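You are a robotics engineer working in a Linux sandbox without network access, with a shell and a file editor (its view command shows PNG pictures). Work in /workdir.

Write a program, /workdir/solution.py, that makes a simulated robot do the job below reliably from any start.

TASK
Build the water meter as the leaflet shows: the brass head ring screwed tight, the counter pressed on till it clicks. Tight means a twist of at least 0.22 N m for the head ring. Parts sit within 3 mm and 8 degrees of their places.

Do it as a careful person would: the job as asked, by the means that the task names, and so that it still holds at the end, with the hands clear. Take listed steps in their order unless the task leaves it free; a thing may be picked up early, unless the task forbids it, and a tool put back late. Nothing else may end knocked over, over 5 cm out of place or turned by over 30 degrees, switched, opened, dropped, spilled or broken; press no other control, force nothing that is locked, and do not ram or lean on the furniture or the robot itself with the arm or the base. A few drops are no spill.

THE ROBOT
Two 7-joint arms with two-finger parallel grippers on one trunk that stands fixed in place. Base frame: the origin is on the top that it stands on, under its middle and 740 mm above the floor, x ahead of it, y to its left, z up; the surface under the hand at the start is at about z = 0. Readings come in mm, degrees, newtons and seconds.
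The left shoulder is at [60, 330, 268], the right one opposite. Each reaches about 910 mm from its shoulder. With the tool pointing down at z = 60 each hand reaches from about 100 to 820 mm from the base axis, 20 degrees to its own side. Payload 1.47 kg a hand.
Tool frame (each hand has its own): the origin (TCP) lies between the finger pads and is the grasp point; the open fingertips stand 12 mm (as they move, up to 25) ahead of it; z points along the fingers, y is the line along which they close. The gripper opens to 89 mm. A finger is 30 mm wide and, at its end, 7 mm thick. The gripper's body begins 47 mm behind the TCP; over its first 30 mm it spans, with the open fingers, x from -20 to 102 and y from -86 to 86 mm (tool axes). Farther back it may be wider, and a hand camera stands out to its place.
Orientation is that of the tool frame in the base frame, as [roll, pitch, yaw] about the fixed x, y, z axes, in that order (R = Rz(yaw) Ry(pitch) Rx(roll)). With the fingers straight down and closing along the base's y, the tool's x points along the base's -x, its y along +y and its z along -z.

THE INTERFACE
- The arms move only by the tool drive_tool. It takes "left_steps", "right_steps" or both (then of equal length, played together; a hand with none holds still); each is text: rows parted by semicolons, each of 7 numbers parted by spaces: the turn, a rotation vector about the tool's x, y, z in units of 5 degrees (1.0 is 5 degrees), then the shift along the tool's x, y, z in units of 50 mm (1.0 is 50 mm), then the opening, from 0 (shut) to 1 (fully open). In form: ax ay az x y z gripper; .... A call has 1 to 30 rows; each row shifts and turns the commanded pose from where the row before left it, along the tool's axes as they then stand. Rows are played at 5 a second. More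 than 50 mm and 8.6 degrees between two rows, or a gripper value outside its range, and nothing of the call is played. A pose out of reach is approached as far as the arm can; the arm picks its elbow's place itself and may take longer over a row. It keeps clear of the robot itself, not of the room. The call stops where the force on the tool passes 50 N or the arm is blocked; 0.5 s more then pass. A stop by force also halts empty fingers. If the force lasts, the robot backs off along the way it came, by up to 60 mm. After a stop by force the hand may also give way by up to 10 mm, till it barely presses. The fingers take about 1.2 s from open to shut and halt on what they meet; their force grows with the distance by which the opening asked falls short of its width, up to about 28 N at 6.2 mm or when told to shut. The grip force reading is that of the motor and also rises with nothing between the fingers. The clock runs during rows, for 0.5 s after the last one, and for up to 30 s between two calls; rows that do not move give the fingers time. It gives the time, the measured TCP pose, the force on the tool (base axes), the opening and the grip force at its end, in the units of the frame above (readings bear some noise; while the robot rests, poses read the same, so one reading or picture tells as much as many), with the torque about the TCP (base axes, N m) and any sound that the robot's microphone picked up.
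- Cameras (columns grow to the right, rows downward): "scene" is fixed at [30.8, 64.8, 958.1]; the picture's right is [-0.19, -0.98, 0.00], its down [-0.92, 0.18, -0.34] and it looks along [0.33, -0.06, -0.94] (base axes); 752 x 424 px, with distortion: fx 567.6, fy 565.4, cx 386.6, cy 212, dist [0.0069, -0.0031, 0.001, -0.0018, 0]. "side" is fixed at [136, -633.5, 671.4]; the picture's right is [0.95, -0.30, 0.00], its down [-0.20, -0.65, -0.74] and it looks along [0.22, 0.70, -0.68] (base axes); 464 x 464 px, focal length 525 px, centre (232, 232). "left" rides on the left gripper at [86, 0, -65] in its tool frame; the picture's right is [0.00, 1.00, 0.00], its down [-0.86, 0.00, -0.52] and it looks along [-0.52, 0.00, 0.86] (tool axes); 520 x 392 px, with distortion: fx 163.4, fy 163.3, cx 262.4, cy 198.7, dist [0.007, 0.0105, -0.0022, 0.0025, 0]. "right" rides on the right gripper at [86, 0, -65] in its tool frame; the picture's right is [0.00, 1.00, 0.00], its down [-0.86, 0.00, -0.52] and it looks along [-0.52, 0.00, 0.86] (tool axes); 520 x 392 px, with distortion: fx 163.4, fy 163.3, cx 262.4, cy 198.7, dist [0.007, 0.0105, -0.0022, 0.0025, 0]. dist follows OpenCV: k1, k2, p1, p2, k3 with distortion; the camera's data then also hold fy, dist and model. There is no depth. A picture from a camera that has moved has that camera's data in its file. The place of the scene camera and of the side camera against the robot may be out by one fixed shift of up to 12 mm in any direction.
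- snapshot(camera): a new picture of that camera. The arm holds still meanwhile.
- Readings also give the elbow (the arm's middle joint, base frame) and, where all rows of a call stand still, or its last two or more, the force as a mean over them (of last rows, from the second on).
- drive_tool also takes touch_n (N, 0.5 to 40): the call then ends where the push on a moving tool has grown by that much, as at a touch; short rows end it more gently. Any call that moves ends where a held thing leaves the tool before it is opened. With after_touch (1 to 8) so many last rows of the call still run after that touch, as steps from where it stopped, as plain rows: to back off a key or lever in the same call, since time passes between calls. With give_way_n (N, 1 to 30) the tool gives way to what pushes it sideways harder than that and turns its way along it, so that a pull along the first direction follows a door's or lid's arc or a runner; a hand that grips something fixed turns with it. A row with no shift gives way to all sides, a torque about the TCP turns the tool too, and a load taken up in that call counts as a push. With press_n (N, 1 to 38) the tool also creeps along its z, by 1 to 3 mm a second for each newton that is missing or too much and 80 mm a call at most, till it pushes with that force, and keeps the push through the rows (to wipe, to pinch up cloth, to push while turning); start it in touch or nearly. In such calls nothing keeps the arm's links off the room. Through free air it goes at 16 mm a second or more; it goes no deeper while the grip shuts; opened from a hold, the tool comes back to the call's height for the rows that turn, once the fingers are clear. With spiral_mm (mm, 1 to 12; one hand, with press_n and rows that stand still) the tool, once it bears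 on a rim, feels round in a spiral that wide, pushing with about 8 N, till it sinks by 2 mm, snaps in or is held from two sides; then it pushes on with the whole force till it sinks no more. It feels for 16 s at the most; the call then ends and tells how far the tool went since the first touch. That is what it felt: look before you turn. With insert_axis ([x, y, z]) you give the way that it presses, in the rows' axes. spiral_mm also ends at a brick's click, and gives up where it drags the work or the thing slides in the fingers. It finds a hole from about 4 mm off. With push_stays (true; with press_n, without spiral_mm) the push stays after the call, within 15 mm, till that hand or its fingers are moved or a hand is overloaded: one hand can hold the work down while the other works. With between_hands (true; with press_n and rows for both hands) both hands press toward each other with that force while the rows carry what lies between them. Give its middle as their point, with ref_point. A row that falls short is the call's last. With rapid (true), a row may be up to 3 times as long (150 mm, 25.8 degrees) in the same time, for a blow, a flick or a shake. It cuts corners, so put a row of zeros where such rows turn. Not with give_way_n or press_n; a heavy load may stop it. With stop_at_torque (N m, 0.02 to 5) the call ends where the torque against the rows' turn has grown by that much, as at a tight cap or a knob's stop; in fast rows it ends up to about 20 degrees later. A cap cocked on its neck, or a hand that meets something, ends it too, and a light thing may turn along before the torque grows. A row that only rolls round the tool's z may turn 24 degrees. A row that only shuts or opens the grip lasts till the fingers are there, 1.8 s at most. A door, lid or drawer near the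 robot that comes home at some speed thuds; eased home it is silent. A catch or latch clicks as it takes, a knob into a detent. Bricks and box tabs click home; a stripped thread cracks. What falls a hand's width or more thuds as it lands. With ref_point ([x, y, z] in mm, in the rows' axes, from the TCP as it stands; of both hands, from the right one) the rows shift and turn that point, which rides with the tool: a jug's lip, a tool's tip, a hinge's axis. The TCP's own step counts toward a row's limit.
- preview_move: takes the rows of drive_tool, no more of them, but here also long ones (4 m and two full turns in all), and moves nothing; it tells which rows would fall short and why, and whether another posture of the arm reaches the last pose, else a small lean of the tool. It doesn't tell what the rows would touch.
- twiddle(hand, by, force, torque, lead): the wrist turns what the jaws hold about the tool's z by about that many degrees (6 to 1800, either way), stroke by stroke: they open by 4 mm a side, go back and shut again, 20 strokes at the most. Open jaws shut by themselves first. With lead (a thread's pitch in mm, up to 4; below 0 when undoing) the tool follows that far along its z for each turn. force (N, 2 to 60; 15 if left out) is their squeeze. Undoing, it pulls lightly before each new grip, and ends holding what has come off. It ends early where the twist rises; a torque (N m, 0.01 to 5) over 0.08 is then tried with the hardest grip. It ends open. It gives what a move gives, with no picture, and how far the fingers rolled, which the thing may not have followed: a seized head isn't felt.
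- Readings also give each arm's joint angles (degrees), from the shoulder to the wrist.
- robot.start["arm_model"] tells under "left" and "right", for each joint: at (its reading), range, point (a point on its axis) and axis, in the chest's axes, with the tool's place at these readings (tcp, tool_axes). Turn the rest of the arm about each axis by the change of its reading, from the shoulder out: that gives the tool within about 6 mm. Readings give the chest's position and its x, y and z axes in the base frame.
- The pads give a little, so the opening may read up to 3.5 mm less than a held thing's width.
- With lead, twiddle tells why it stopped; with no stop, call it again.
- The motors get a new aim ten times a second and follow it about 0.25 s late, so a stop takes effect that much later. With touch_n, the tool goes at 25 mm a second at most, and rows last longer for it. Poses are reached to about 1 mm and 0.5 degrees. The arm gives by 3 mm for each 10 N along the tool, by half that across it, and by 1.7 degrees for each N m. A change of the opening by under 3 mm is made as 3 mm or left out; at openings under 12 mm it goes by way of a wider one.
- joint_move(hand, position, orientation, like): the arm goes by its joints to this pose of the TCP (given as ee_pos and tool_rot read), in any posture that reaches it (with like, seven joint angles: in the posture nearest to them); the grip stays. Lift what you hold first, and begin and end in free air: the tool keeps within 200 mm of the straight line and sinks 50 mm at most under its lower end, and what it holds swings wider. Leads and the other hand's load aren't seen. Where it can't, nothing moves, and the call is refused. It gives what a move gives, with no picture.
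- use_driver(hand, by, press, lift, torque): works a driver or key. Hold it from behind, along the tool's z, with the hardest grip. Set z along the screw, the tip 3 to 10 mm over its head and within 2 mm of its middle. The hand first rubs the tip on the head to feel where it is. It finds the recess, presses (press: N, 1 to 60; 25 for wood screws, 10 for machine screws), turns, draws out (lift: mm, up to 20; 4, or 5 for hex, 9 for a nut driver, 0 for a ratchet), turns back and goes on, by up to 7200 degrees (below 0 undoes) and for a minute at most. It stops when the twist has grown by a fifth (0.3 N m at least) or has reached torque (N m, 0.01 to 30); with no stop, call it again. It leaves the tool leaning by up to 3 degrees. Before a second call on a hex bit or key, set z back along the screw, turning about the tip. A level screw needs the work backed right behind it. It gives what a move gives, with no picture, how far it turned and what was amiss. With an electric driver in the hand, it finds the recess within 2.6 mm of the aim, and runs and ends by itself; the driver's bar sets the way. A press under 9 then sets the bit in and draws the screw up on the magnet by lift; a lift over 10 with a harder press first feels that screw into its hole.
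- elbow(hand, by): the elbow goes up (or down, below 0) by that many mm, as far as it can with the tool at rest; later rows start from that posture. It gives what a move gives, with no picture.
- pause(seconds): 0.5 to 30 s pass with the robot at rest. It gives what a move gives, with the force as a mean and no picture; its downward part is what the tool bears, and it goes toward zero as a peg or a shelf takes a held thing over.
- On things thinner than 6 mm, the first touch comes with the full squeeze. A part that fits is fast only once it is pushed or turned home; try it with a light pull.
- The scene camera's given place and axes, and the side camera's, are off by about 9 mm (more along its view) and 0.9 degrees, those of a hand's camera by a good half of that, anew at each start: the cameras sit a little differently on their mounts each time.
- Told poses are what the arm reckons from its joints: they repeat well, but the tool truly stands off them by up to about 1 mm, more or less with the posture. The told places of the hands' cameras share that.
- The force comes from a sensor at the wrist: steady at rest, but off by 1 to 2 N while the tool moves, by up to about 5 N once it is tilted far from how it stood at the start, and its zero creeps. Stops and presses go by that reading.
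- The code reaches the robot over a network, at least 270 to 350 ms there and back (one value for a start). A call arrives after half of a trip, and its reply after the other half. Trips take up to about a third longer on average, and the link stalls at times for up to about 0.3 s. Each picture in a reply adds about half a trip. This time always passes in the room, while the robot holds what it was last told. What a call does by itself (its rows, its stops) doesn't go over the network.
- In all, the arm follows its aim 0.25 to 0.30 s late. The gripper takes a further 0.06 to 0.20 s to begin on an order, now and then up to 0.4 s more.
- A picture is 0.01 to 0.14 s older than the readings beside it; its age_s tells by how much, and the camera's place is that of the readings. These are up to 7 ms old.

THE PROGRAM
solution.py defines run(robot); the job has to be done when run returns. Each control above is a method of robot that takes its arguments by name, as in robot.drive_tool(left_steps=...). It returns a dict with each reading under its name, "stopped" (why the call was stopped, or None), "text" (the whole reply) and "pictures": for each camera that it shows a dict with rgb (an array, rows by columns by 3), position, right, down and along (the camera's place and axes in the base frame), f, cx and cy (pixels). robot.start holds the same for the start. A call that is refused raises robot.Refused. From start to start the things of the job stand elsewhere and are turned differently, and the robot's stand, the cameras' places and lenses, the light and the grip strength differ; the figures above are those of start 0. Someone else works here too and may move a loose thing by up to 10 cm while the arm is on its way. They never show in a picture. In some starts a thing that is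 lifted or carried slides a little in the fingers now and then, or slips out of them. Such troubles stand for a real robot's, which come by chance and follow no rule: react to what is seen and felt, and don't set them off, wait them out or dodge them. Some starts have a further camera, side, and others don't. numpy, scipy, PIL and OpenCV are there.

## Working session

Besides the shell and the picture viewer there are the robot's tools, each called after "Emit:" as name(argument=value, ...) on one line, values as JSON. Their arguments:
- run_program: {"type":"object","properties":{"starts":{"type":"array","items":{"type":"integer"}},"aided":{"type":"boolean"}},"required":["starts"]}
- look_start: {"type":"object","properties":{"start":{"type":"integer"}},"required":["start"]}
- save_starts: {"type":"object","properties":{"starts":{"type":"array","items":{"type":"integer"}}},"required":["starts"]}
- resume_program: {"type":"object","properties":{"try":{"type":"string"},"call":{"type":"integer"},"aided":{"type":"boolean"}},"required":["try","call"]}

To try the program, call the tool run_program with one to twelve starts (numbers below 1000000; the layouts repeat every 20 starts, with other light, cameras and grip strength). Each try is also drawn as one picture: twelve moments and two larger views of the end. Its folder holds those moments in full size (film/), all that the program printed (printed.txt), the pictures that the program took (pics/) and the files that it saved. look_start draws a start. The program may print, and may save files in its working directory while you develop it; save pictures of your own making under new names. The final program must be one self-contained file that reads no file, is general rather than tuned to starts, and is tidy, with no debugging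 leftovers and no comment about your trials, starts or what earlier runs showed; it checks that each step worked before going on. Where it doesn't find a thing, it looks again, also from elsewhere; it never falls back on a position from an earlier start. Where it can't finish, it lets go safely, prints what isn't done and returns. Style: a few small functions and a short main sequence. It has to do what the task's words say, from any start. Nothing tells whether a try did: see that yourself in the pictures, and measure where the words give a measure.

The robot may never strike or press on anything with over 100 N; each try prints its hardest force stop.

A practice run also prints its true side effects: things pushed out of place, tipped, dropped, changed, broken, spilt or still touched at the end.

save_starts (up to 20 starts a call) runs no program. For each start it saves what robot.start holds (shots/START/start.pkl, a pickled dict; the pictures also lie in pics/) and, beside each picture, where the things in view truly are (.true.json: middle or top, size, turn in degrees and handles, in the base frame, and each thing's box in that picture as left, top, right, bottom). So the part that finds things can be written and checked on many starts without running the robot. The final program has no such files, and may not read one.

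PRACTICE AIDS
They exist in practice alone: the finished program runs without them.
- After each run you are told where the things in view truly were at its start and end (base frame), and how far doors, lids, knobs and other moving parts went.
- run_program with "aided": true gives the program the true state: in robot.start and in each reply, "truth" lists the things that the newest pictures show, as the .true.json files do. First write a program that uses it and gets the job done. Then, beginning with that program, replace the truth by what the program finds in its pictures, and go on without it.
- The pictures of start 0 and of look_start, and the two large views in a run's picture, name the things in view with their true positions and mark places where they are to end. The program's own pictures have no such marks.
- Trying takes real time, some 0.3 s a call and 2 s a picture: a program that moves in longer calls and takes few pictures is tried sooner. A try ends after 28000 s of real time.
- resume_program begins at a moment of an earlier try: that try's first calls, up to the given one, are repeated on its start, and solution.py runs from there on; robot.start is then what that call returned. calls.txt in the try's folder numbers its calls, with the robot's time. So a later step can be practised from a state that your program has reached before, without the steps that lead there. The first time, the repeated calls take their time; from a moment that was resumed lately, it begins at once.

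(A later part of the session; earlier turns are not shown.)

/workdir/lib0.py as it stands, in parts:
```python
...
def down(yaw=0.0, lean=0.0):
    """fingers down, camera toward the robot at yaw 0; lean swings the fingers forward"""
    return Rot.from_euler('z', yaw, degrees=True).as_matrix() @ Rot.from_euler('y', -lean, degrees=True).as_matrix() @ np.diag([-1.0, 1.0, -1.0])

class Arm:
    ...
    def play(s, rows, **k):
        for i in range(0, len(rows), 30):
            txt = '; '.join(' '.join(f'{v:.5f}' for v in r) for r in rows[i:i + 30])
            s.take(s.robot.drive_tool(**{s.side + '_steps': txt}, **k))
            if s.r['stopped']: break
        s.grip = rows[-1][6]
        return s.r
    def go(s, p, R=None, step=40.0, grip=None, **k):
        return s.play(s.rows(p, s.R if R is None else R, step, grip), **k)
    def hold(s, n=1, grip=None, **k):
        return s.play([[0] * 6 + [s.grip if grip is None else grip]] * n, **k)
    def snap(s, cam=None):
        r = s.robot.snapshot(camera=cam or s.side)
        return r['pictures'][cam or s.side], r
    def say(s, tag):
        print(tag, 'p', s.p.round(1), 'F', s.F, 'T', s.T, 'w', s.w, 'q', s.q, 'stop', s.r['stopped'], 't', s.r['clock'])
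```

Emit:
run_program(starts=[4], aided=true)

```text
start 4: the program ran to its end; ended at 19 s after 31 calls; force stops 0; side effects: none; picture: runs/005_start4/film.png
truly, at the start (base frame, mm): water meter body middle [267.0, -13.0, 22.0], turned -165.0 degrees; strainer basket middle [181.0, 300.0, 22.0], turned 56.0 degrees; measuring chamber middle [275.0, 214.0, 26.0], turned -22.0 degrees; impeller middle [-20.0, 202.0, 24.0], turned 165.0 degrees; chamber cover middle [300.0, 124.0, 18.0], turned -112.0 degrees; sealing ring middle [36.0, -222.0, 4.0], turned 47.0 degrees; head ring middle [333.0, -210.0, 22.0], turned 38.0 degrees; counter middle [253.0, -361.0, 17.0], turned 31.0 degrees; water meter leaflet middle [513.0, -85.0, 133.0], turned -93.0 degrees; meter head tray middle [280.0, -281.0, 6.0], turned -91.0 degrees; meter insert tray middle [245.0, 213.0, 6.0], turned -89.0 degrees
truly, at the end (base frame, mm): water meter body middle [267.0, -13.0, 22.0], turned -165.0 degrees; strainer basket middle [181.0, 300.0, 22.0], turned 56.0 degrees; measuring chamber middle [275.0, 214.0, 26.0], turned -22.0 degrees; impeller middle [-20.0, 202.0, 24.0], turned 165.0 degrees; chamber cover middle [300.0, 124.0, 18.0], turned -112.0 degrees; sealing ring middle [36.0, -222.0, 4.0], turned 47.0 degrees; head ring middle [333.0, -210.0, 22.0], turned 38.0 degrees; counter middle [253.0, -361.0, 17.0], turned 31.0 degrees; meter insert tray middle [245.0, 213.0, 6.0], turned -89.0 degrees; water meter leaflet middle [513.0, -85.0, 133.0], turned -93.0 degrees; meter head tray middle [280.0, -281.0, 6.0], turned -91.0 degrees
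e; it does with the tool turned by [-21.0, -21.0, 0.0] degrees about the base axes)
left [62, 460] -90 left hand would fall short: row 1, 2 (row 1: the arm would meet the robot's body; short by 163.0 mm and 42.0 degrees; another posture of the arm reaches the last pose)
left [62, 460] 180 left hand would fall short: row 1, 2 (row 1: the arm would meet the robot's body; short by 163.0 mm and 84.0 degrees; no clear posture reaches the last pose from here; it does with the tool turned by [-21.0, -21.0, 0.0] degrees about the base axes)
right [56, -421] 0 right hand would fall short: row 1, 2 (row 1: the arm would meet the robot's body; short by 186.0 mm and 0.0 degrees; no clear posture reaches the last pose from here)
right [56, -421] 90 right hand would fall short: row 1, 2 (row 1: the arm would meet the robot's body; short by 167.0 mm and 44.0 degrees; no clear posture reaches the last pose from here; it does with the tool turned by [21.0, 21.0, 0.0] degrees about the base axes)
right [56, -421] -90 right hand would fall short: row 1, 2 (row 1: the arm would meet the robot's body; short by 155.0 mm and 41.0 degrees; no clear posture reaches the last pose from here)
right [56, -421] 180 right hand would fall short: row 1, 2 (row 1: joint 2, 7 at its end (1 is at the shoulder); short by 196.0 mm and 103.0 degrees; no clear posture reaches the last pose from here)
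left [-20, 202] 0 left hand would fall short: row 1, 2 (row 1: the arm would meet the robot's body; short by 236.0 mm and 0.0 degrees; no clear posture reaches the last pose from here; it does with the tool turned by [15.0, 0.0, 0.0] degrees about the base axes)
left [-20, 202] 90 left hand would fall short: row 1, 2 (row 1: the arm would meet the robot's body; short by 236.0 mm and 51.0 degrees; another posture of the arm reaches the last pose)
left [-20, 202] -90 left hand would fall short: row 1, 2 (row 1: the arm would meet the robot's body; short by 257.0 mm and 55.0 degrees; no clear posture reaches the last pose from here; it does with the tool turned by [15.0, 0.0, 0.0] degrees about the base axes)
left [-20, 202] 180 left hand would fall short: row 1, 2 (row 1: the arm would meet the robot's body; short by 240.0 mm and 103.0 degrees; no clear posture reaches the last pose from here; it does with the tool turned by [15.0, 0.0, 0.0] degrees about the base axes)
x p [349.8 130.1 200.1] F [-1.1  0.5  0.1] T [-0.07 -0.14  0.05] w 88.9 q [17.9, 9.6, 6.3, 112.2, 14.3, 95.9, 21.1] stop None t 17.3
```

```bash
cd /workdir; cut -c1-330 runs/005_start4/printed.txt | head -16; python3 -c "
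import cv2,glob,numpy as np
fs=sorted(glob.glob('runs/005_start4/pics/*.png'))[4:]
print(fs)
ims=[cv2.imread(f) for f in fs]
ims=[cv2.resize((255*(i/255.)**0.65).astype(np.uint8),None,fx=520/i.shape[0],fy=520/i.shape[0]) for i in ims]
cv2.imwrite('tmp/a.png',np.hstack(ims))
"
```

```text
{'stopped': None, 'text': 'every row is in reach', 'every row is in reach': '', 'truth': [{'name': 'water meter body', 'centre': [267.0, -13.0, 22.0], 'size': [170.0, 110.0, 44.0], 'yaw': -165.0, 'tilt': 0, 'foot_top_z': [0.0, 44.0]}, {'name': 'strainer basket', 'centre': [181.0, 300.0, 22.0], 'size': [37.0, 37.0, 33.0], 'yaw': 
right [150, -196] 0 right hand would fall short: row 2 (row 2: joint 2, 4 at its end (1 is at the shoulder); short by 42.0 mm and 0.0 degrees; another posture of the arm reaches the last pose)
right [150, -196] 90 right hand would fall short: row 2 (row 2: joint 2, 4 at its end (1 is at the shoulder); short by 42.0 mm and 0.0 degrees; another posture of the arm reaches the last pose)
right [150, -196] -90 right hand would fall short: row 2 (row 2: joint 2, 4 at its end (1 is at the shoulder); short by 42.0 mm and 0.0 degrees; another posture of the arm reaches the last pose)
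right [150, -196] 180 right hand would fall short: row 1, 2 (row 1: joint 2, 7 at its end (1 is at the shoulder); short by 121.0 mm and 78.0 degrees; another posture of the arm reaches the last pose)
right [36, -222] 0 right hand would fall short: row 1, 2 (row 1: the arm would meet the robot's body; short by 182.0 mm and 0.0 degrees; no clear posture reaches the last pose from here)
right [36, -222] 90 right hand would fall short: row 1, 2 (row 1: the arm would meet the robot's body; short by 197.0 mm and 49.0 degrees; no clear posture reaches the last pose from here)
right [36, -222] -90 right hand would fall short: row 1, 2 (row 1: the arm would meet the robot's body; short by 186.0 mm and 46.0 degrees; no clear posture reaches the last pose from here; it does with the tool turned by [-11.0, -11.0, 0.0] degrees about the base axes)
right [36, -222] 180 right hand would fall short: row 1, 2 (row 1: the arm would meet the robot's body; short by 186.0 mm and 92.0 degrees; no clear posture reaches the last pose from here)
left [36, -222] 0 left hand would fall short: row 1, 2 (row 1: the arm would meet the other arm; short by 48.0 mm and 0.0 degrees; no clear posture reaches the last pose from here)
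left [36, -222] 90 left hand would fall short: row 1, 2 (row 1: the arm would meet the other arm; short by 90.0 mm and 12.0 degrees; no clear posture reaches the last pose from here)
left [36, -222] -90 left hand would fall short: row 1, 2 (row 1: the arm would meet the other arm; short by 36.0 mm and 5.0 degrees; no clear posture reaches the last pose from here; it does with the tool turned by [-11.0, -11.0, 0.0] degrees about the base axes)
left [36, -222] 180 left hand would fall short: row 1, 2 (row 1: the arm would meet the robot's body; short by 71.0 mm and 19.0 degrees; no clear posture reaches the last pose from here)
left [62, 460] 0 left hand would fall short: row 1, 2 (row 1: the arm would meet the robot's body; short by 163.0 mm and 0.0 degrees; no clear posture reaches the last pose from here; it does with the tool turned by [-30.0, 0.0, 0.0] degrees about the base axes)
left [62, 460] 90 left hand would fall short: row 1, 2 (row 1: the arm would meet the robot's body; short by 170.0 mm and 44.0 degrees; no clear posture reaches the last pose from here; it does with the tool turned by [-21.0, -21.0, 0.0] degrees about the base axes)
left [62, 460] -90 left hand would fall short: row 1, 2 (row 1: the arm would meet the robot's body; short by 163.0 mm and 42.0 degrees; another posture of the arm reaches the last pose)
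['runs/005_start4/pics/032_left.png', 'runs/005_start4/pics/033_side.png', 'runs/005_start4/pics/034_scene.png']
```

View /workdir/tmp/a.png

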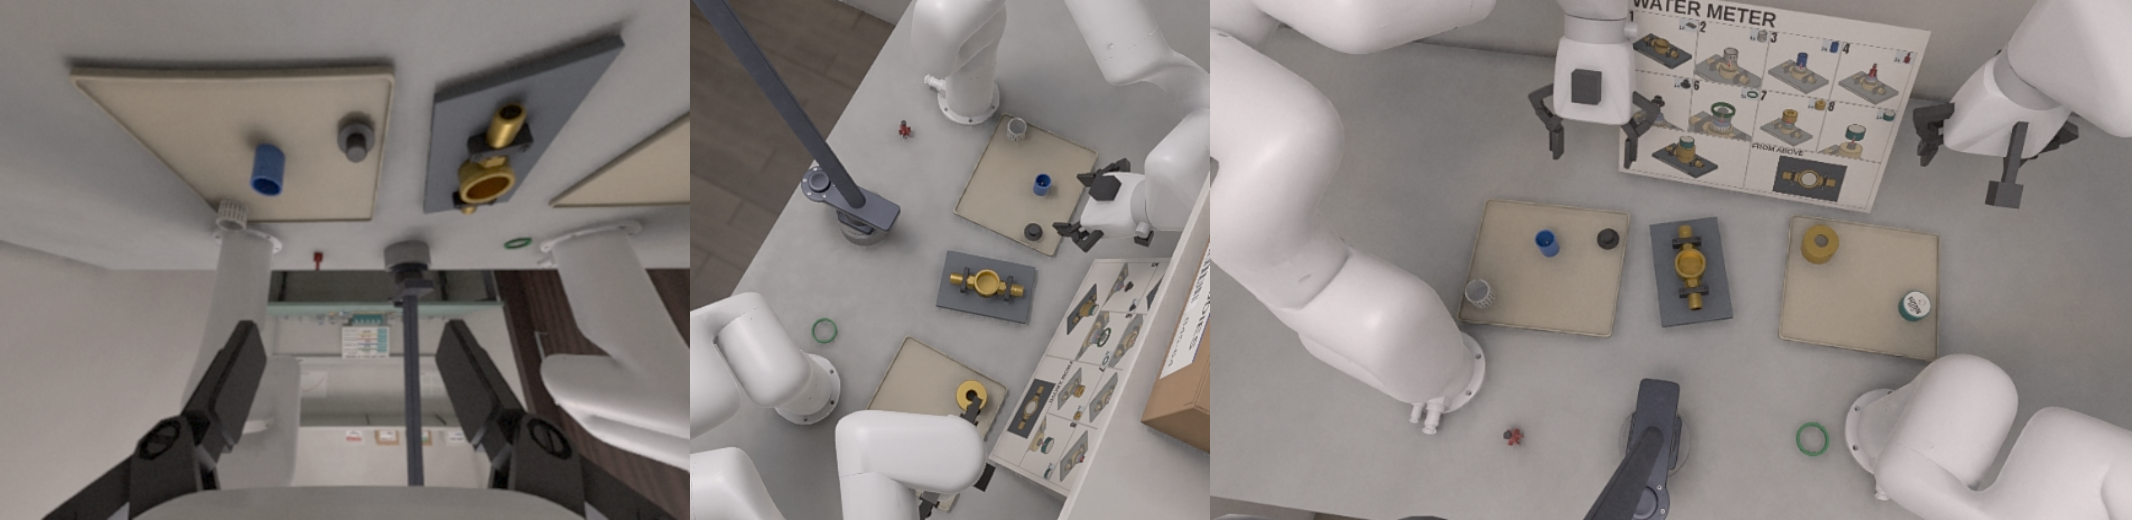

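View /workdir/runs/005_start4/film.png

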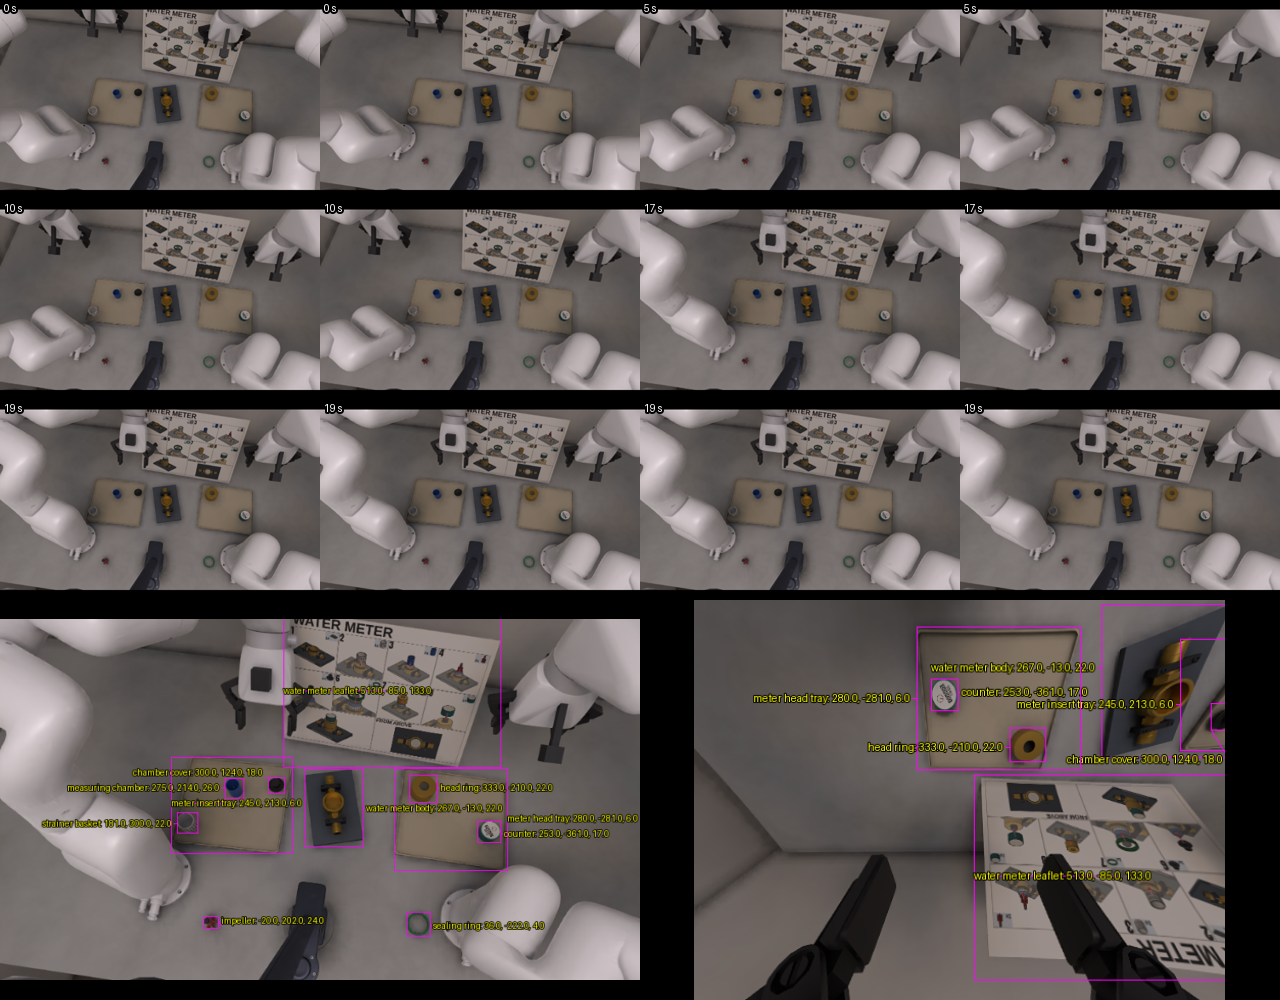

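```bash
cd /workdir; cat >> lib0.py <<'EOF'

def tip(w):
    return 12 + np.sqrt(55**2 - (35.465 - (88.7 - w) / 2)**2) - 42.04

def truth(r, names=None):
    return {t['name']: t for t in r['truth']}

def show(r, *names):
    T = truth(r)
    for n in names:
        if n in T: print('   TRUE', n, T[n]['centre'], 'tilt', T[n]['tilt'], 'yaw', T[n]['yaw'], T[n]['foot_top_z'], T[n]['size'])
        else: print('   TRUE', n, 'unseen')

def extra(r):
    return [l for l in r['text'].split('\n') if not l.startswith(('left_', 'right_', 'chest', 'clock')) and 'allow a turn' not in l]
EOF
cat lib0.py > solution.py; cat >> solution.py <<'EOF'

def run(robot):
    L, Rr = Arm(robot, 'left'), Arm(robot, 'right')
    T = truth(robot.start)
    B = np.array(T['water meter body']['centre'])
    Rr.go([B[0], B[1] - 200, 200], down(90))
    Rr.go([B[0] + 60, B[1] - 110, 100], down(90, 0)); Rr.say('obs')
    Rr.go([B[0], B[1] - 160, 60], down(90, 30)); Rr.say('obs')
    for n, d, depth in (('strainer basket', 37, 8), ('measuring chamber', 31, 8), ('impeller', 10, 8), ('chamber cover', 20, 10)):
        c = T[n]['centre']; top = T[n]['foot_top_z'][1]; h = T[n]['size'][2]
        R = down(0)
        L.go([c[0], c[1], 130], R, grip=(d + 20) / 88.7)
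        z = top - depth + tip(d)
        L.go([c[0], c[1], z], R, step=15); L.go([c[0], c[1], z], R)
        L.say('at ' + n)
        L.hold(1, grip=0); L.hold(2); L.say('shut'); print(L.r['left_gripper_force'], extra(L.r))
        p, r = L.snap(); show(r, n)
        L.go([c[0], c[1], 150], R)
        L.go([B[0], B[1], 150], R)
        p, r = L.snap(); show(r, n); L.say('over')
        zb = {'strainer basket': 44, 'measuring chamber': 55, 'impeller': 65, 'chamber cover': 70}[n]
        L.go([B[0], B[1], zb + 4 + h - depth + tip(d)], R); L.go([B[0], B[1], zb + 4 + h - depth + tip(d)], R)
        p, r = L.snap(); show(r, n); L.say('near'); Rr.snap()
        L.go([B[0], B[1], 18 + h - depth + tip(d) - 3], R, step=2, touch_n=4); L.say('down'); print(extra(L.r))
        L.hold(3); L.say('rest')
        p, r = L.snap(); show(r, n); Rr.snap()
        L.hold(1, grip=(d + 14) / 88.7)
        L.go([B[0], B[1], 150], R)
        p, r = L.snap(); show(r, n, 'water meter body'); Rr.snap()
EOF
```

```text
(no output)
```

Emit:
run_program(starts=[11], aided=true)

```text
start 11: the program ran to its end; ended at 115 s after 87 calls; force stops 0; side effects: none; picture: runs/006_start11/film.png
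truly, at the start (base frame, mm): water meter body middle [290.0, 9.0, 22.0], turned -165.0 degrees; strainer basket middle [250.0, 194.0, 22.0], turned 69.0 degrees; measuring chamber middle [345.0, 324.0, 26.0], turned -100.0 degrees; impeller middle [204.0, 234.0, 29.0], turned -10.0 degrees; chamber cover middle [329.0, 180.0, 18.0], turned -94.0 degrees; sealing ring middle [240.0, -321.0, 9.0], turned -76.0 degrees; head ring middle [385.0, -365.0, 22.0], turned 18.0 degrees; counter middle [363.0, -234.0, 17.0], turned -63.0 degrees; water meter leaflet middle [579.0, 24.0, 133.0], turned -90.0 degrees; meter insert tray middle [293.0, 238.0, 6.0], turned -94.0 degrees; meter head tray middle [302.0, -296.0, 6.0], turned -78.0 degrees
truly, at the end (base frame, mm): water meter body middle [290.0, 9.0, 22.0], turned -165.0 degrees; strainer basket middle [290.0, 9.0, 37.0], turned 69.0 degrees; measuring chamber middle [290.0, 9.0, 42.0], turned -100.0 degrees; impeller middle [289.0, 8.0, 50.0], turned -9.0 degrees; chamber cover middle [289.0, 9.0, 70.0], turned -94.0 degrees; sealing ring middle [240.0, -321.0, 9.0], turned -76.0 degrees; head ring middle [385.0, -365.0, 22.0], turned 18.0 degrees; counter middle [363.0, -234.0, 17.0], turned -63.0 degrees; meter head tray middle [302.0, -296.0, 6.0], turned -78.0 degrees; water meter leaflet middle [579.0, 24.0, 133.0], turned -90.0 degrees; meter insert tray middle [293.0, 238.0, 6.0], turned -94.0 degrees
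op stopped in row 25 (left hand): the force on the tool changed by as much as was asked; the commanded pose now lies on the row's line, as far along as the tool got t 84.8
["stopped in row 25 (left hand): the force on the tool changed by as much as was asked; the commanded pose now lies on the row's line, as far along as the tool got"]
rest p [289.9   8.7  89.9] F [-0.2  0.1  1.1] T [-0.01 -0.04  0.01] w 10.9 q [144.3, -34.1, -89.4, 140.0, -46.2, 51.0, -91.6] stop None t 86.2
   TRUE impeller [291.0, 9.0, 50.0] tilt 1 yaw -10.0 [26.0, 73.0] [25.0, 22.0, 47.0]
   TRUE impeller [291.0, 9.0, 50.0] tilt 1 yaw -10.0 [26.0, 74.0] [25.0, 22.0, 47.0]
   TRUE water meter body [290.0, 9.0, 22.0] tilt 0 yaw -165.0 [0.0, 44.0] [170.0, 110.0, 44.0]
at chamber cover p [329.1 179.7  46.5] F [-0.1  0.1 -0.1] T [-0.01 -0.03  0.01] w 40.0 q [105.6, -49.2, -84.9, 155.9, -66.5, 55.3, -104.0] stop None t 95.8
shut p [329.2 179.7  46.6] F [-0.2  0.   0.3] T [ 0.02 -0.05  0.01] w 20.0 q [105.6, -49.2, -84.9, 155.9, -66.5, 55.3, -104.0] stop None t 98.7
28.1 []
   TRUE chamber cover [329.0, 180.0, 18.0] tilt 1 yaw -94.0 [5.0, 31.0] [36.0, 36.0, 26.0]
   TRUE chamber cover [291.0, 9.0, 122.0] tilt 1 yaw -94.0 [108.0, 135.0] [36.0, 36.0, 26.0]
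over p [291.1   8.8 150.2] F [ 0.1 -0.1 -0.4] T [0.02 0.01 0.01] w 20.0 q [134.6, -34.5, -75.2, 136.8, -39.4, 59.9, -95.2] stop None t 102.6
   TRUE chamber cover [290.0, 9.0, 87.0] tilt 1 yaw -94.0 [73.0, 100.0] [36.0, 36.0, 26.0]
near p [290.    8.9 115. ] F [-0.1  0.  -0.5] T [ 0.   -0.02  0.01] w 20.0 q [139.1, -32.2, -82.6, 139.3, -41.2, 53.3, -94.7] stop None t 105.2
down p [289.5   8.7  98.5] F [-0.1  0.1  0.3] T [ 0.01 -0.05  0.01] w 20.0 q [142.3, -31.2, -87.1, 140.1, -42.3, 50.3, -94.1] stop stopped in row 10 (left hand): the force on the tool changed by as much as was asked; the commanded pose now lies on the row's line, as far along as the tool got t 109.0
["stopped in row 10 (left hand): the force on the tool changed by as much as was asked; the commanded pose now lies on the row's line, as far along as the tool got"]
rest p [289.5   8.7  98.5] F [-0.2  0.2  0.1] T [-0.03 -0.03  0.01] w 20.0 q [142.3, -31.2, -87.1, 140.1, -42.3, 50.3, -94.1] stop None t 110.5
   TRUE chamber cover [289.0, 9.0, 70.0] tilt 0 yaw -94.0 [57.0, 83.0] [36.0, 36.0, 26.0]
   TRUE chamber cover [289.0, 9.0, 70.0] tilt 0 yaw -94.0 [57.0, 83.0] [36.0, 36.0, 26.0]
   TRUE water meter body [290.0, 9.0, 22.0] tilt 0 yaw -165.0 [0.0, 44.0] [170.0, 110.0, 44.0]
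```

```bash
cd /workdir; cut -c1-200 runs/006_start11/printed.txt | sed 's/ q \[[^]]*\]//' | grep -v '^\["stopped' | head -56; cat > mont.py <<'EOF'
import cv2,sys,glob,numpy as np
# usage: mont.py glob cols scale [x0 y0 x1 y1] 
def mont(fs, cols, sc, box=None, out='tmp/a.png', rot=False, gamma=0.7):
    ims=[]
    for f in fs:
        i=cv2.imread(f) if isinstance(f,str) else f
        i=(255*(i/255.)**gamma).astype(np.uint8)
        if box: i=i[box[1]:box[3],box[0]:box[2]]
        if rot: i=cv2.rotate(i,cv2.ROTATE_180)
        i=cv2.resize(i,None,fx=sc,fy=sc,interpolation=cv2.INTER_CUBIC)
        if isinstance(f,str): cv2.putText(i,f.split('/')[-1][:-4],(3,14),0,0.5,(0,255,255),1)
        ims.append(i)
    H=max(i.shape[0] for i in ims); W=max(i.shape[1] for i in ims)
    ims=[cv2.copyMakeBorder(i,0,H-i.shape[0],0,W-i.shape[1],0) for i in ims]
    while len(ims)%cols: ims.append(np.zeros_like(ims[0]))
    cv2.imwrite(out,np.vstack([np.hstack(ims[j:j+cols]) for j in range(0,len(ims),cols)]))
if __name__=='__main__':
    a=sys.argv
    fs=[f for f in sorted(glob.glob(a[1])) if '/000_' not in f]
    mont(fs,int(a[2]),float(a[3]),[int(v) for v in a[4:8]] or None)
EOF
python3 -c "
from mont import *
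mont(sorted(glob.glob('runs/006_start11/pics/*left.png'))[1:],5,1.9,[180,150,345,310])
mont(sorted(glob.glob('runs/006_start11/pics/*right.png'))[1:],6,1.9,[180,110,345,310],out='tmp/b.png',rot=True)
"
```

```text
obs p [ 349.9 -101.5   99.8] F [ 0.   0.  -0.7] T [ 0.01 -0.01  0.  ] w 88.9 stop None t 4.8
obs p [ 346.8 -103.    98.9] F [ 0.  -0.1 -0.1] T [0.   0.01 0.  ] w 88.9 stop None t 5.8
at strainer basket p [250.7 194.   54.9] F [-0.2 -0.1 -0.2] T [ 0.   -0.03  0.01] w 56.7 stop None t 11.0
shut p [251.  193.8  55. ] F [-0.5  0.7  2.9] T [-0.05  0.02  0.  ] w 36.4 stop None t 14.4
26.7 []
   TRUE strainer basket [251.0, 194.0, 22.0] tilt 0 yaw 69.0 [5.0, 38.0] [37.0, 37.0, 33.0]
   TRUE strainer basket [290.0, 10.0, 118.0] tilt 1 yaw 69.0 [101.0, 134.0] [37.0, 37.0, 33.0]
over p [290.5  10.  150.7] F [-0.1 -0.1 -0.3] T [ 0.02 -0.02  0.  ] w 36.4 stop None t 19.0
   TRUE strainer basket [290.0, 9.0, 63.0] tilt 1 yaw 69.0 [47.0, 80.0] [37.0, 37.0, 33.0]
near p [289.6   9.2  96.4] F [-0.3  0.1 -0.2] T [-0.01 -0.05  0.  ] w 36.4 stop None t 22.5
down p [290.2   8.7  69.9] F [0.1 0.3 0.3] T [-0.04  0.02  0.01] w 36.4 stop stopped in row 16 (left hand): the force on the tool changed by as much as wa
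rest p [290.2   8.7  69.9] F [-0.1  0.   0.3] T [ 0.   -0.01  0.01] w 36.4 stop None t 29.0
   TRUE strainer basket [290.0, 9.0, 37.0] tilt 0 yaw 69.0 [20.0, 53.0] [37.0, 37.0, 33.0]
   TRUE strainer basket [290.0, 9.0, 37.0] tilt 0 yaw 69.0 [20.0, 53.0] [37.0, 37.0, 33.0]
   TRUE water meter body [290.0, 9.0, 22.0] tilt 0 yaw -165.0 [0.0, 44.0] [170.0, 110.0, 44.0]
at measuring chamber p [345.2 323.2  62.6] F [0.  0.1 0.3] T [-0.01 -0.01  0.  ] w 51.2 stop None t 39.1
shut p [345.6 323.6  62.9] F [0.2 0.2 0.4] T [-0.04  0.    0.01] w 30.7 stop None t 42.0
28.2 []
   TRUE measuring chamber [345.0, 324.0, 26.0] tilt 0 yaw -100.0 [5.0, 46.0] [31.0, 31.0, 41.0]
   TRUE measuring chamber [290.0, 9.0, 113.0] tilt 0 yaw -100.0 [93.0, 134.0] [31.0, 31.0, 41.0]
over p [290.6   8.3 149.9] F [ 0.1  0.1 -0.4] T [-0.01  0.    0.  ] w 30.7 stop None t 46.5
   TRUE measuring chamber [290.0, 9.0, 80.0] tilt 0 yaw -100.0 [59.0, 100.0] [31.0, 31.0, 41.0]
near p [290.8   9.2 117. ] F [0.1 0.1 0. ] T [-0.01  0.01  0.01] w 30.7 stop None t 49.1
down p [290.6   8.2  79.6] F [-0.3  0.   0.5] T [ 0.01 -0.03  0.01] w 30.4 stop stopped in row 22 (left hand): the force on the tool changed by as much as
rest p [290.4   9.3  79.5] F [-0.2 -0.2  0.2] T [ 0.04 -0.02  0.  ] w 30.4 stop None t 56.8
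   TRUE measuring chamber [290.0, 9.0, 42.0] tilt 0 yaw -101.0 [22.0, 63.0] [31.0, 31.0, 41.0]
   TRUE measuring chamber [290.0, 9.0, 43.0] tilt 0 yaw -101.0 [22.0, 63.0] [31.0, 31.0, 41.0]
   TRUE water meter body [290.0, 9.0, 22.0] tilt 0 yaw -165.0 [0.0, 44.0] [170.0, 110.0, 44.0]
at impeller p [203.  233.5  68.8] F [-0.2  0.   0. ] T [ 0.   -0.03  0.01] w 29.6 stop None t 66.8
shut p [203.1 233.5  68.8] F [-0.1 -0.4 -0.3] T [ 0.06 -0.02  0.01] w 10.9 stop None t 69.6
27.9 []
   TRUE impeller [204.0, 234.0, 29.0] tilt 1 yaw -10.0 [5.0, 52.0] [25.0, 22.0, 47.0]
   TRUE impeller [291.0, 10.0, 110.0] tilt 1 yaw -10.0 [86.0, 134.0] [25.0, 22.0, 47.0]
over p [290.1  10.6 150.2] F [-0.3  0.1  0. ] T [-0.01 -0.05  0.01] w 10.9 stop None t 74.6
   TRUE impeller [291.0, 9.0, 93.0] tilt 1 yaw -10.0 [70.0, 117.0] [25.0, 22.0, 47.0]
near p [290.5   8.9 133.3] F [-0.2  0.  -0.6] T [ 0.01 -0.04  0.  ] w 10.9 stop None t 77.9
down p [289.9   8.7  89.9] F [-0.3 -0.1  1.1] T [ 0.01 -0.05  0.01] w 10.9 stop stopped in row 25 (left hand): the force on the tool changed by as mu
rest p [289.9   8.7  89.9] F [-0.2  0.1  1.1] T [-0.01 -0.04  0.01] w 10.9 stop None t 86.2
   TRUE impeller [291.0, 9.0, 50.0] tilt 1 yaw -10.0 [26.0, 73.0] [25.0, 22.0, 47.0]
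   TRUE impeller [291.0, 9.0, 50.0] tilt 1 yaw -10.0 [26.0, 74.0] [25.0, 22.0, 47.0]
   TRUE water meter body [290.0, 9.0, 22.0] tilt 0 yaw -165.0 [0.0, 44.0] [170.0, 110.0, 44.0]
at chamber cover p [329.1 179.7  46.5] F [-0.1  0.1 -0.1] T [-0.01 -0.03  0.01] w 40.0 stop None t 95.8
shut p [329.2 179.7  46.6] F [-0.2  0.   0.3] T [ 0.02 -0.05  0.01] w 20.0 stop None t 98.7
28.1 []
   TRUE chamber cover [329.0, 180.0, 18.0] tilt 1 yaw -94.0 [5.0, 31.0] [36.0, 36.0, 26.0]
   TRUE chamber cover [291.0, 9.0, 122.0] tilt 1 yaw -94.0 [108.0, 135.0] [36.0, 36.0, 26.0]
over p [291.1   8.8 150.2] F [ 0.1 -0.1 -0.4] T [0.02 0.01 0.01] w 20.0 stop None t 102.6
   TRUE chamber cover [290.0, 9.0, 87.0] tilt 1 yaw -94.0 [73.0, 100.0] [36.0, 36.0, 26.0]
near p [290.    8.9 115. ] F [-0.1  0.  -0.5] T [ 0.   -0.02  0.01] w 20.0 stop None t 105.2
down p [289.5   8.7  98.5] F [-0.1  0.1  0.3] T [ 0.01 -0.05  0.01] w 20.0 stop stopped in row 10 (left hand): the force on the tool changed by as mu
rest p [289.5   8.7  98.5] F [-0.2  0.2  0.1] T [-0.03 -0.03  0.01] w 20.0 stop None t 110.5
   TRUE chamber cover [289.0, 9.0, 70.0] tilt 0 yaw -94.0 [57.0, 83.0] [36.0, 36.0, 26.0]
   TRUE chamber cover [289.0, 9.0, 70.0] tilt 0 yaw -94.0 [57.0, 83.0] [36.0, 36.0, 26.0]
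   TRUE water meter body [290.0, 9.0, 22.0] tilt 0 yaw -165.0 [0.0, 44.0] [170.0, 110.0, 44.0]
```

View /workdir/tmp/a.png

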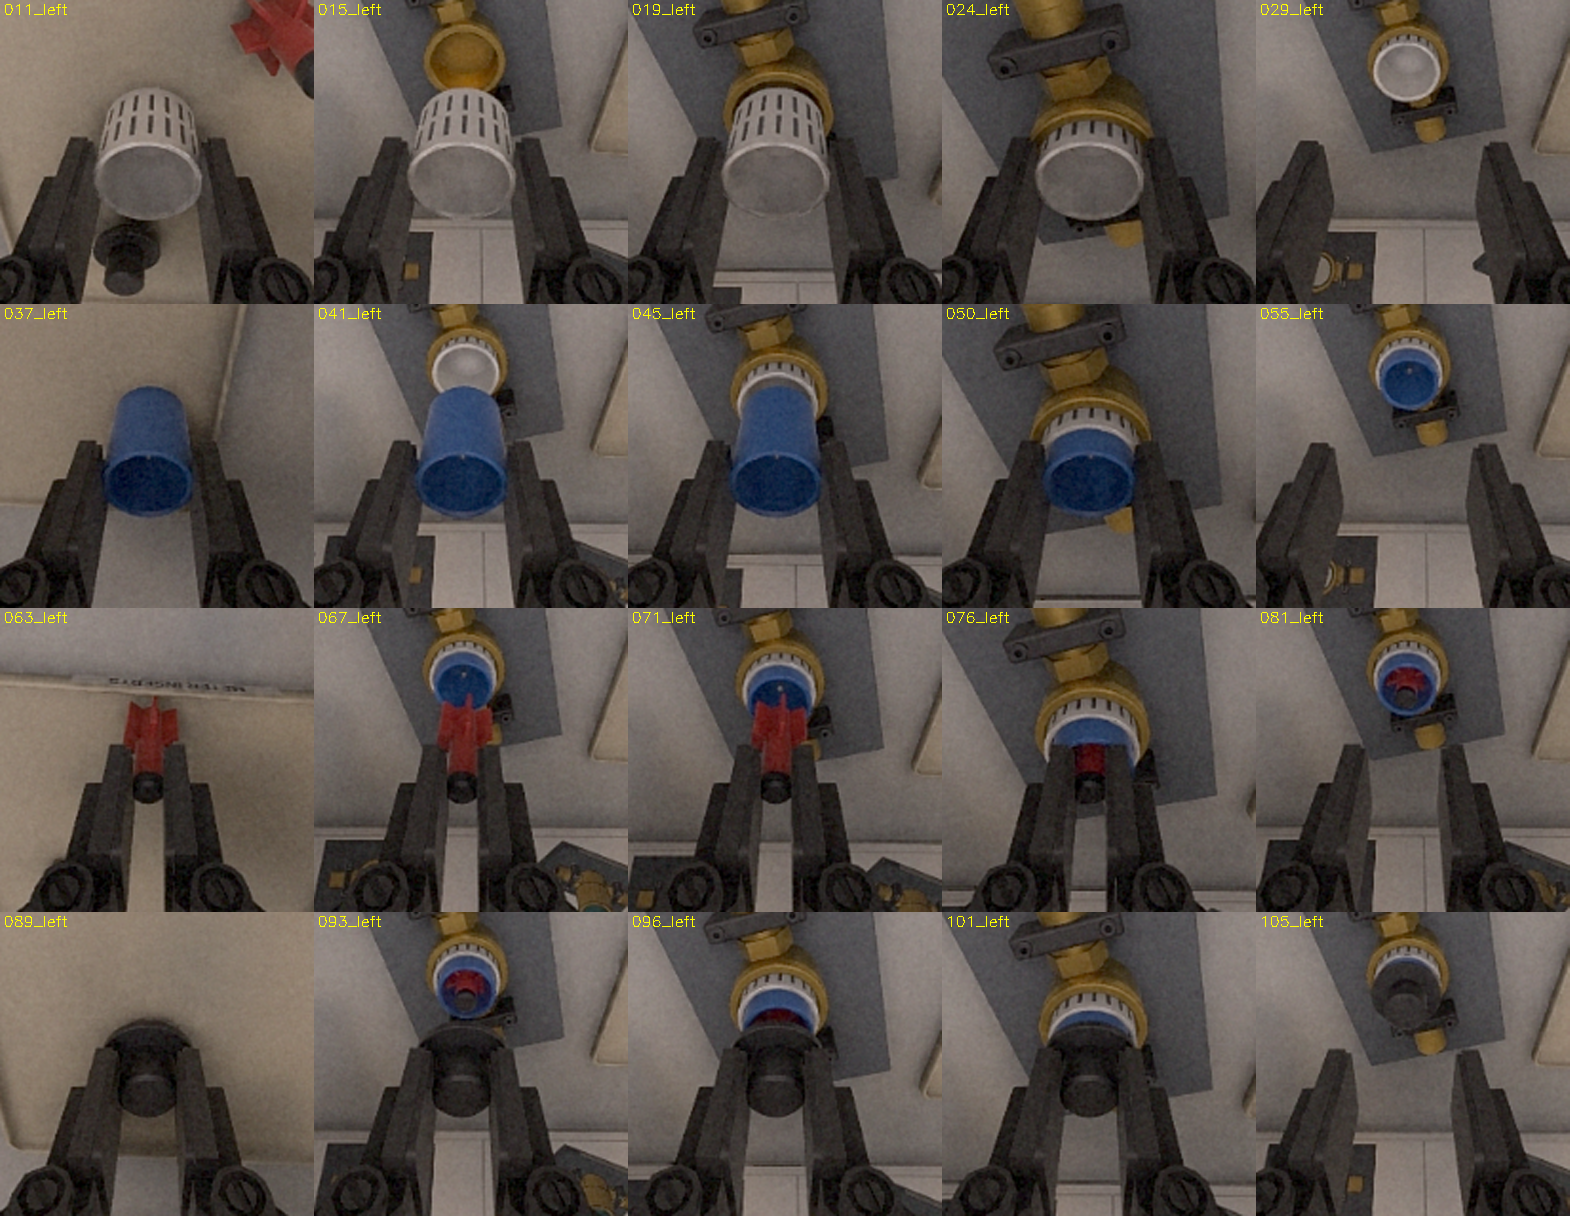

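View /workdir/tmp/b.png

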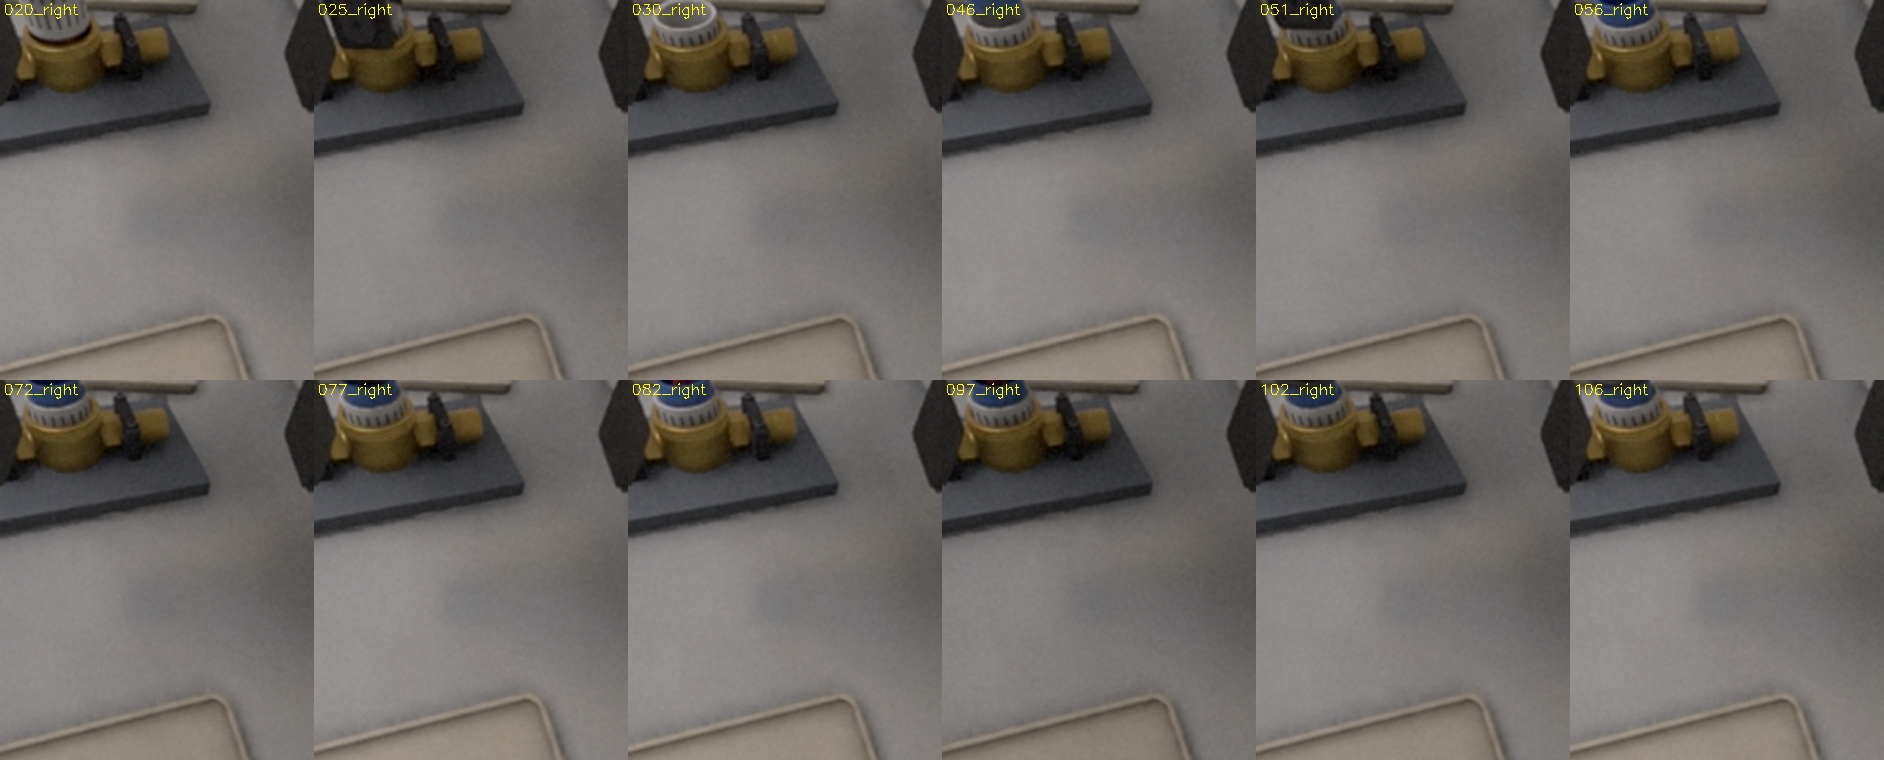

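```bash
cd /workdir; cat lib0.py > solution.py; cat >> solution.py <<'EOF'

def run(robot):
    L, A = Arm(robot, 'left'), Arm(robot, 'right')
    T = truth(robot.start)
    B = np.array([290, 9.])
    A.go([320, -250, 180], down(0))
    L.go([290, 160, 150], down(-90)); L.go([290, 150, 110], down(-90, 20)); L.say('obs')
    # repeatability
    for k in range(3):
        A.play([[0,0,0,0.2,0,0,1]]); print('fw', A.p, Rot.from_matrix(A.R).as_euler('xyz', degrees=True).round(2))
        A.hold(1); print('hold', A.p)
        A.play([[0,0,0,-0.2,0,0,1]]); print('bk', A.p)
    for k in range(6):
        A.play([[0,0,0,0.004,0,0,1]]); print('0.2', A.p)
    n = 'sealing ring'; c = [240, -321]; R = down(0)
    A.go([c[0], c[1], 100], R, grip=67 / 88.7); A.snap()
    A.go([c[0], c[1], 5 + 1.5 + tip(47)], R, step=15); A.say('at')
    for w in (50, 46, 43, 39):
        A.hold(2, grip=w / 88.7); A.say(f'w{w}'); print(A.r['right_gripper_force']); p, r = A.snap(); show(r, n)
    A.go([c[0], c[1], 140], R); A.go([*B, 140], R); p, r = A.snap(); show(r, n); A.say('over')
    A.go([*B, 66 + 23], R); A.say('near'); p, r = A.snap(); show(r, n); L.snap()
    A.go([*B, 40 + 23], R, step=2, touch_n=4); A.say('down');  p, r = A.snap(); show(r, n); L.snap()
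    A.hold(1, grip=60 / 88.7)
    A.go([*B, 140], R); p, r = A.snap(); show(r, n); L.snap()
    n = 'head ring'; c = [385, -365]
    A.go([c[0], c[1], 140], R, grip=80 / 88.7)
    A.go([c[0], c[1], 39 - 20 + tip(55)], R, step=15); A.say('at')
    A.hold(1, grip=0); A.hold(2); A.say('shut'); p, r = A.snap(); show(r, n)
    A.go([c[0], c[1], 140], R); A.go([*B, 140], R); p, r = A.snap(); show(r, n); A.say('over')
    A.go([*B, 66 + 14 + 22], R); A.say('near'); p, r = A.snap(); show(r, n); L.snap()
    A.go([*B, 34 + 14 + 22], R, step=2, touch_n=4); A.say('down'); A.hold(3); A.say('rest');  p, r = A.snap(); show(r, n); L.snap()
EOF
```

```text
(no output)
```

Emit:
resume_program(try="runs/006_start11", call=87, aided=true)

```text
start 11: the program ran to its end; ended at 188 s after 57 calls; force stops 0; side effects: wm head is still touched; picture: runs/007_start11/film.png
truly, at the start (base frame, mm): water meter body middle [290.0, 9.0, 22.0], turned -165.0 degrees; strainer basket middle [250.0, 194.0, 22.0], turned 69.0 degrees; measuring chamber middle [345.0, 324.0, 26.0], turned -100.0 degrees; impeller middle [204.0, 234.0, 29.0], turned -10.0 degrees; chamber cover middle [329.0, 180.0, 18.0], turned -94.0 degrees; sealing ring middle [240.0, -321.0, 9.0], turned -76.0 degrees; head ring middle [385.0, -365.0, 22.0], turned 18.0 degrees; counter middle [363.0, -234.0, 17.0], turned -63.0 degrees; water meter leaflet middle [579.0, 24.0, 133.0], turned -90.0 degrees; meter insert tray middle [293.0, 238.0, 6.0], turned -94.0 degrees; meter head tray middle [302.0, -296.0, 6.0], turned -78.0 degrees
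truly, at the end (base frame, mm): water meter body middle [290.0, 9.0, 22.0], turned -165.0 degrees; strainer basket middle [290.0, 9.0, 37.0], turned 69.0 degrees; measuring chamber middle [290.0, 9.0, 42.0], turned -100.0 degrees; impeller middle [289.0, 8.0, 50.0], turned -9.0 degrees; chamber cover middle [290.0, 9.0, 70.0], turned -95.0 degrees; sealing ring middle [240.0, -321.0, 9.0], turned -76.0 degrees; head ring middle [290.0, 9.0, 58.0], turned 18.0 degrees; counter middle [363.0, -234.0, 17.0], turned -63.0 degrees; meter insert tray middle [293.0, 238.0, 6.0], turned -94.0 degrees; water meter leaflet middle [579.0, 24.0, 133.0], turned -90.0 degrees; meter head tray middle [302.0, -296.0, 6.0], turned -78.0 degrees
0.01  0.01  0.03] w 38.7 q [55.0, -98.6, -68.2, 177.0, -68.7, 100.1, -127.7] stop None t 149.0
0.1
   TRUE sealing ring [240.0, -321.0, 9.0] tilt 0 yaw -76.0 [5.0, 13.0] [47.0, 47.0, 8.0]
   TRUE sealing ring [240.0, -321.0, 9.0] tilt 0 yaw -76.0 [5.0, 13.0] [47.0, 47.0, 8.0]
over p [289.5   9.3 139.9] F [-0.3 -0.2 -0.2] T [ 0.01 -0.01  0.03] w 38.7 q [145.4, -46.2, -81.0, 133.4, -50.7, 66.7, -86.2] stop None t 153.6
near p [289.6   8.8  89. ] F [0.  0.3 0.1] T [-0.03  0.02  0.02] w 38.7 q [150.3, -45.8, -90.8, 135.7, -55.9, 59.7, -84.0] stop None t 155.3
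   TRUE sealing ring [240.0, -321.0, 9.0] tilt 0 yaw -76.0 [5.0, 13.0] [47.0, 47.0, 8.0]
down p [290.    9.1  68.1] F [-0.1  0.2  0.8] T [-0.03 -0.01  0.02] w 38.7 q [152.9, -46.1, -95.2, 136.1, -58.7, 57.0, -82.8] stop stopped in row 13 (right hand): the force on the tool changed by as much as was asked; the commanded pose now lies on the row's line, as far along as the tool got t 159.7
   TRUE sealing ring [240.0, -321.0, 9.0] tilt 0 yaw -76.0 [5.0, 13.0] [47.0, 47.0, 8.0]
   TRUE sealing ring [240.0, -321.0, 9.0] tilt 0 yaw -76.0 [5.0, 13.0] [47.0, 47.0, 8.0]
at p [ 384.3 -365.4   40.6] F [-0.2  0.1  0.1] T [ 0.   -0.02  0.02] w 80.1 q [76.9, -75.9, -87.6, 151.0, -81.0, 78.8, -132.8] stop None t 171.0
shut p [ 384.6 -365.    40.9] F [-1.1 -0.5  3.6] T [ 0.06 -0.05  0.01] w 54.9 q [76.9, -75.9, -87.5, 151.0, -81.0, 78.8, -132.7] stop None t 174.6
   TRUE head ring [385.0, -365.0, 22.0] tilt 0 yaw 18.0 [5.0, 39.0] [55.0, 55.0, 34.0]
   TRUE head ring [291.0, 9.0, 121.0] tilt 0 yaw 18.0 [104.0, 138.0] [55.0, 55.0, 34.0]
over p [290.7   9.  139.4] F [ 0.  -0.2 -1.6] T [0.04 0.01 0.02] w 54.9 q [145.0, -44.7, -81.3, 133.5, -49.9, 65.7, -86.7] stop None t 179.4
near p [290.1   8.1 102.9] F [-0.3  0.2 -1.9] T [-0.03 -0.04  0.02] w 54.9 q [148.2, -44.3, -88.0, 135.7, -53.6, 60.3, -85.2] stop None t 180.9
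   TRUE head ring [291.0, 8.0, 83.0] tilt 0 yaw 18.0 [66.0, 100.0] [55.0, 55.0, 34.0]
down p [289.8   9.1  77.6] F [ 0.5  0.9 -2.8] T [-0.04  0.    0.02] w 54.9 q [151.7, -44.4, -93.5, 136.2, -56.5, 57.0, -83.7] stop stopped in row 15 (right hand): the force on the tool changed by as much as was asked; the commanded pose now lies on the row's line, as far along as the tool got t 185.7
rest p [289.8   9.1  77.6] F [ 0.1  0.8 -3.1] T [-0.07  0.    0.02] w 54.9 q [151.7, -44.4, -93.5, 136.2, -56.5, 57.0, -83.7] stop None t 187.1
   TRUE head ring [290.0, 9.0, 58.0] tilt 0 yaw 18.0 [41.0, 75.0] [55.0, 55.0, 34.0]
```

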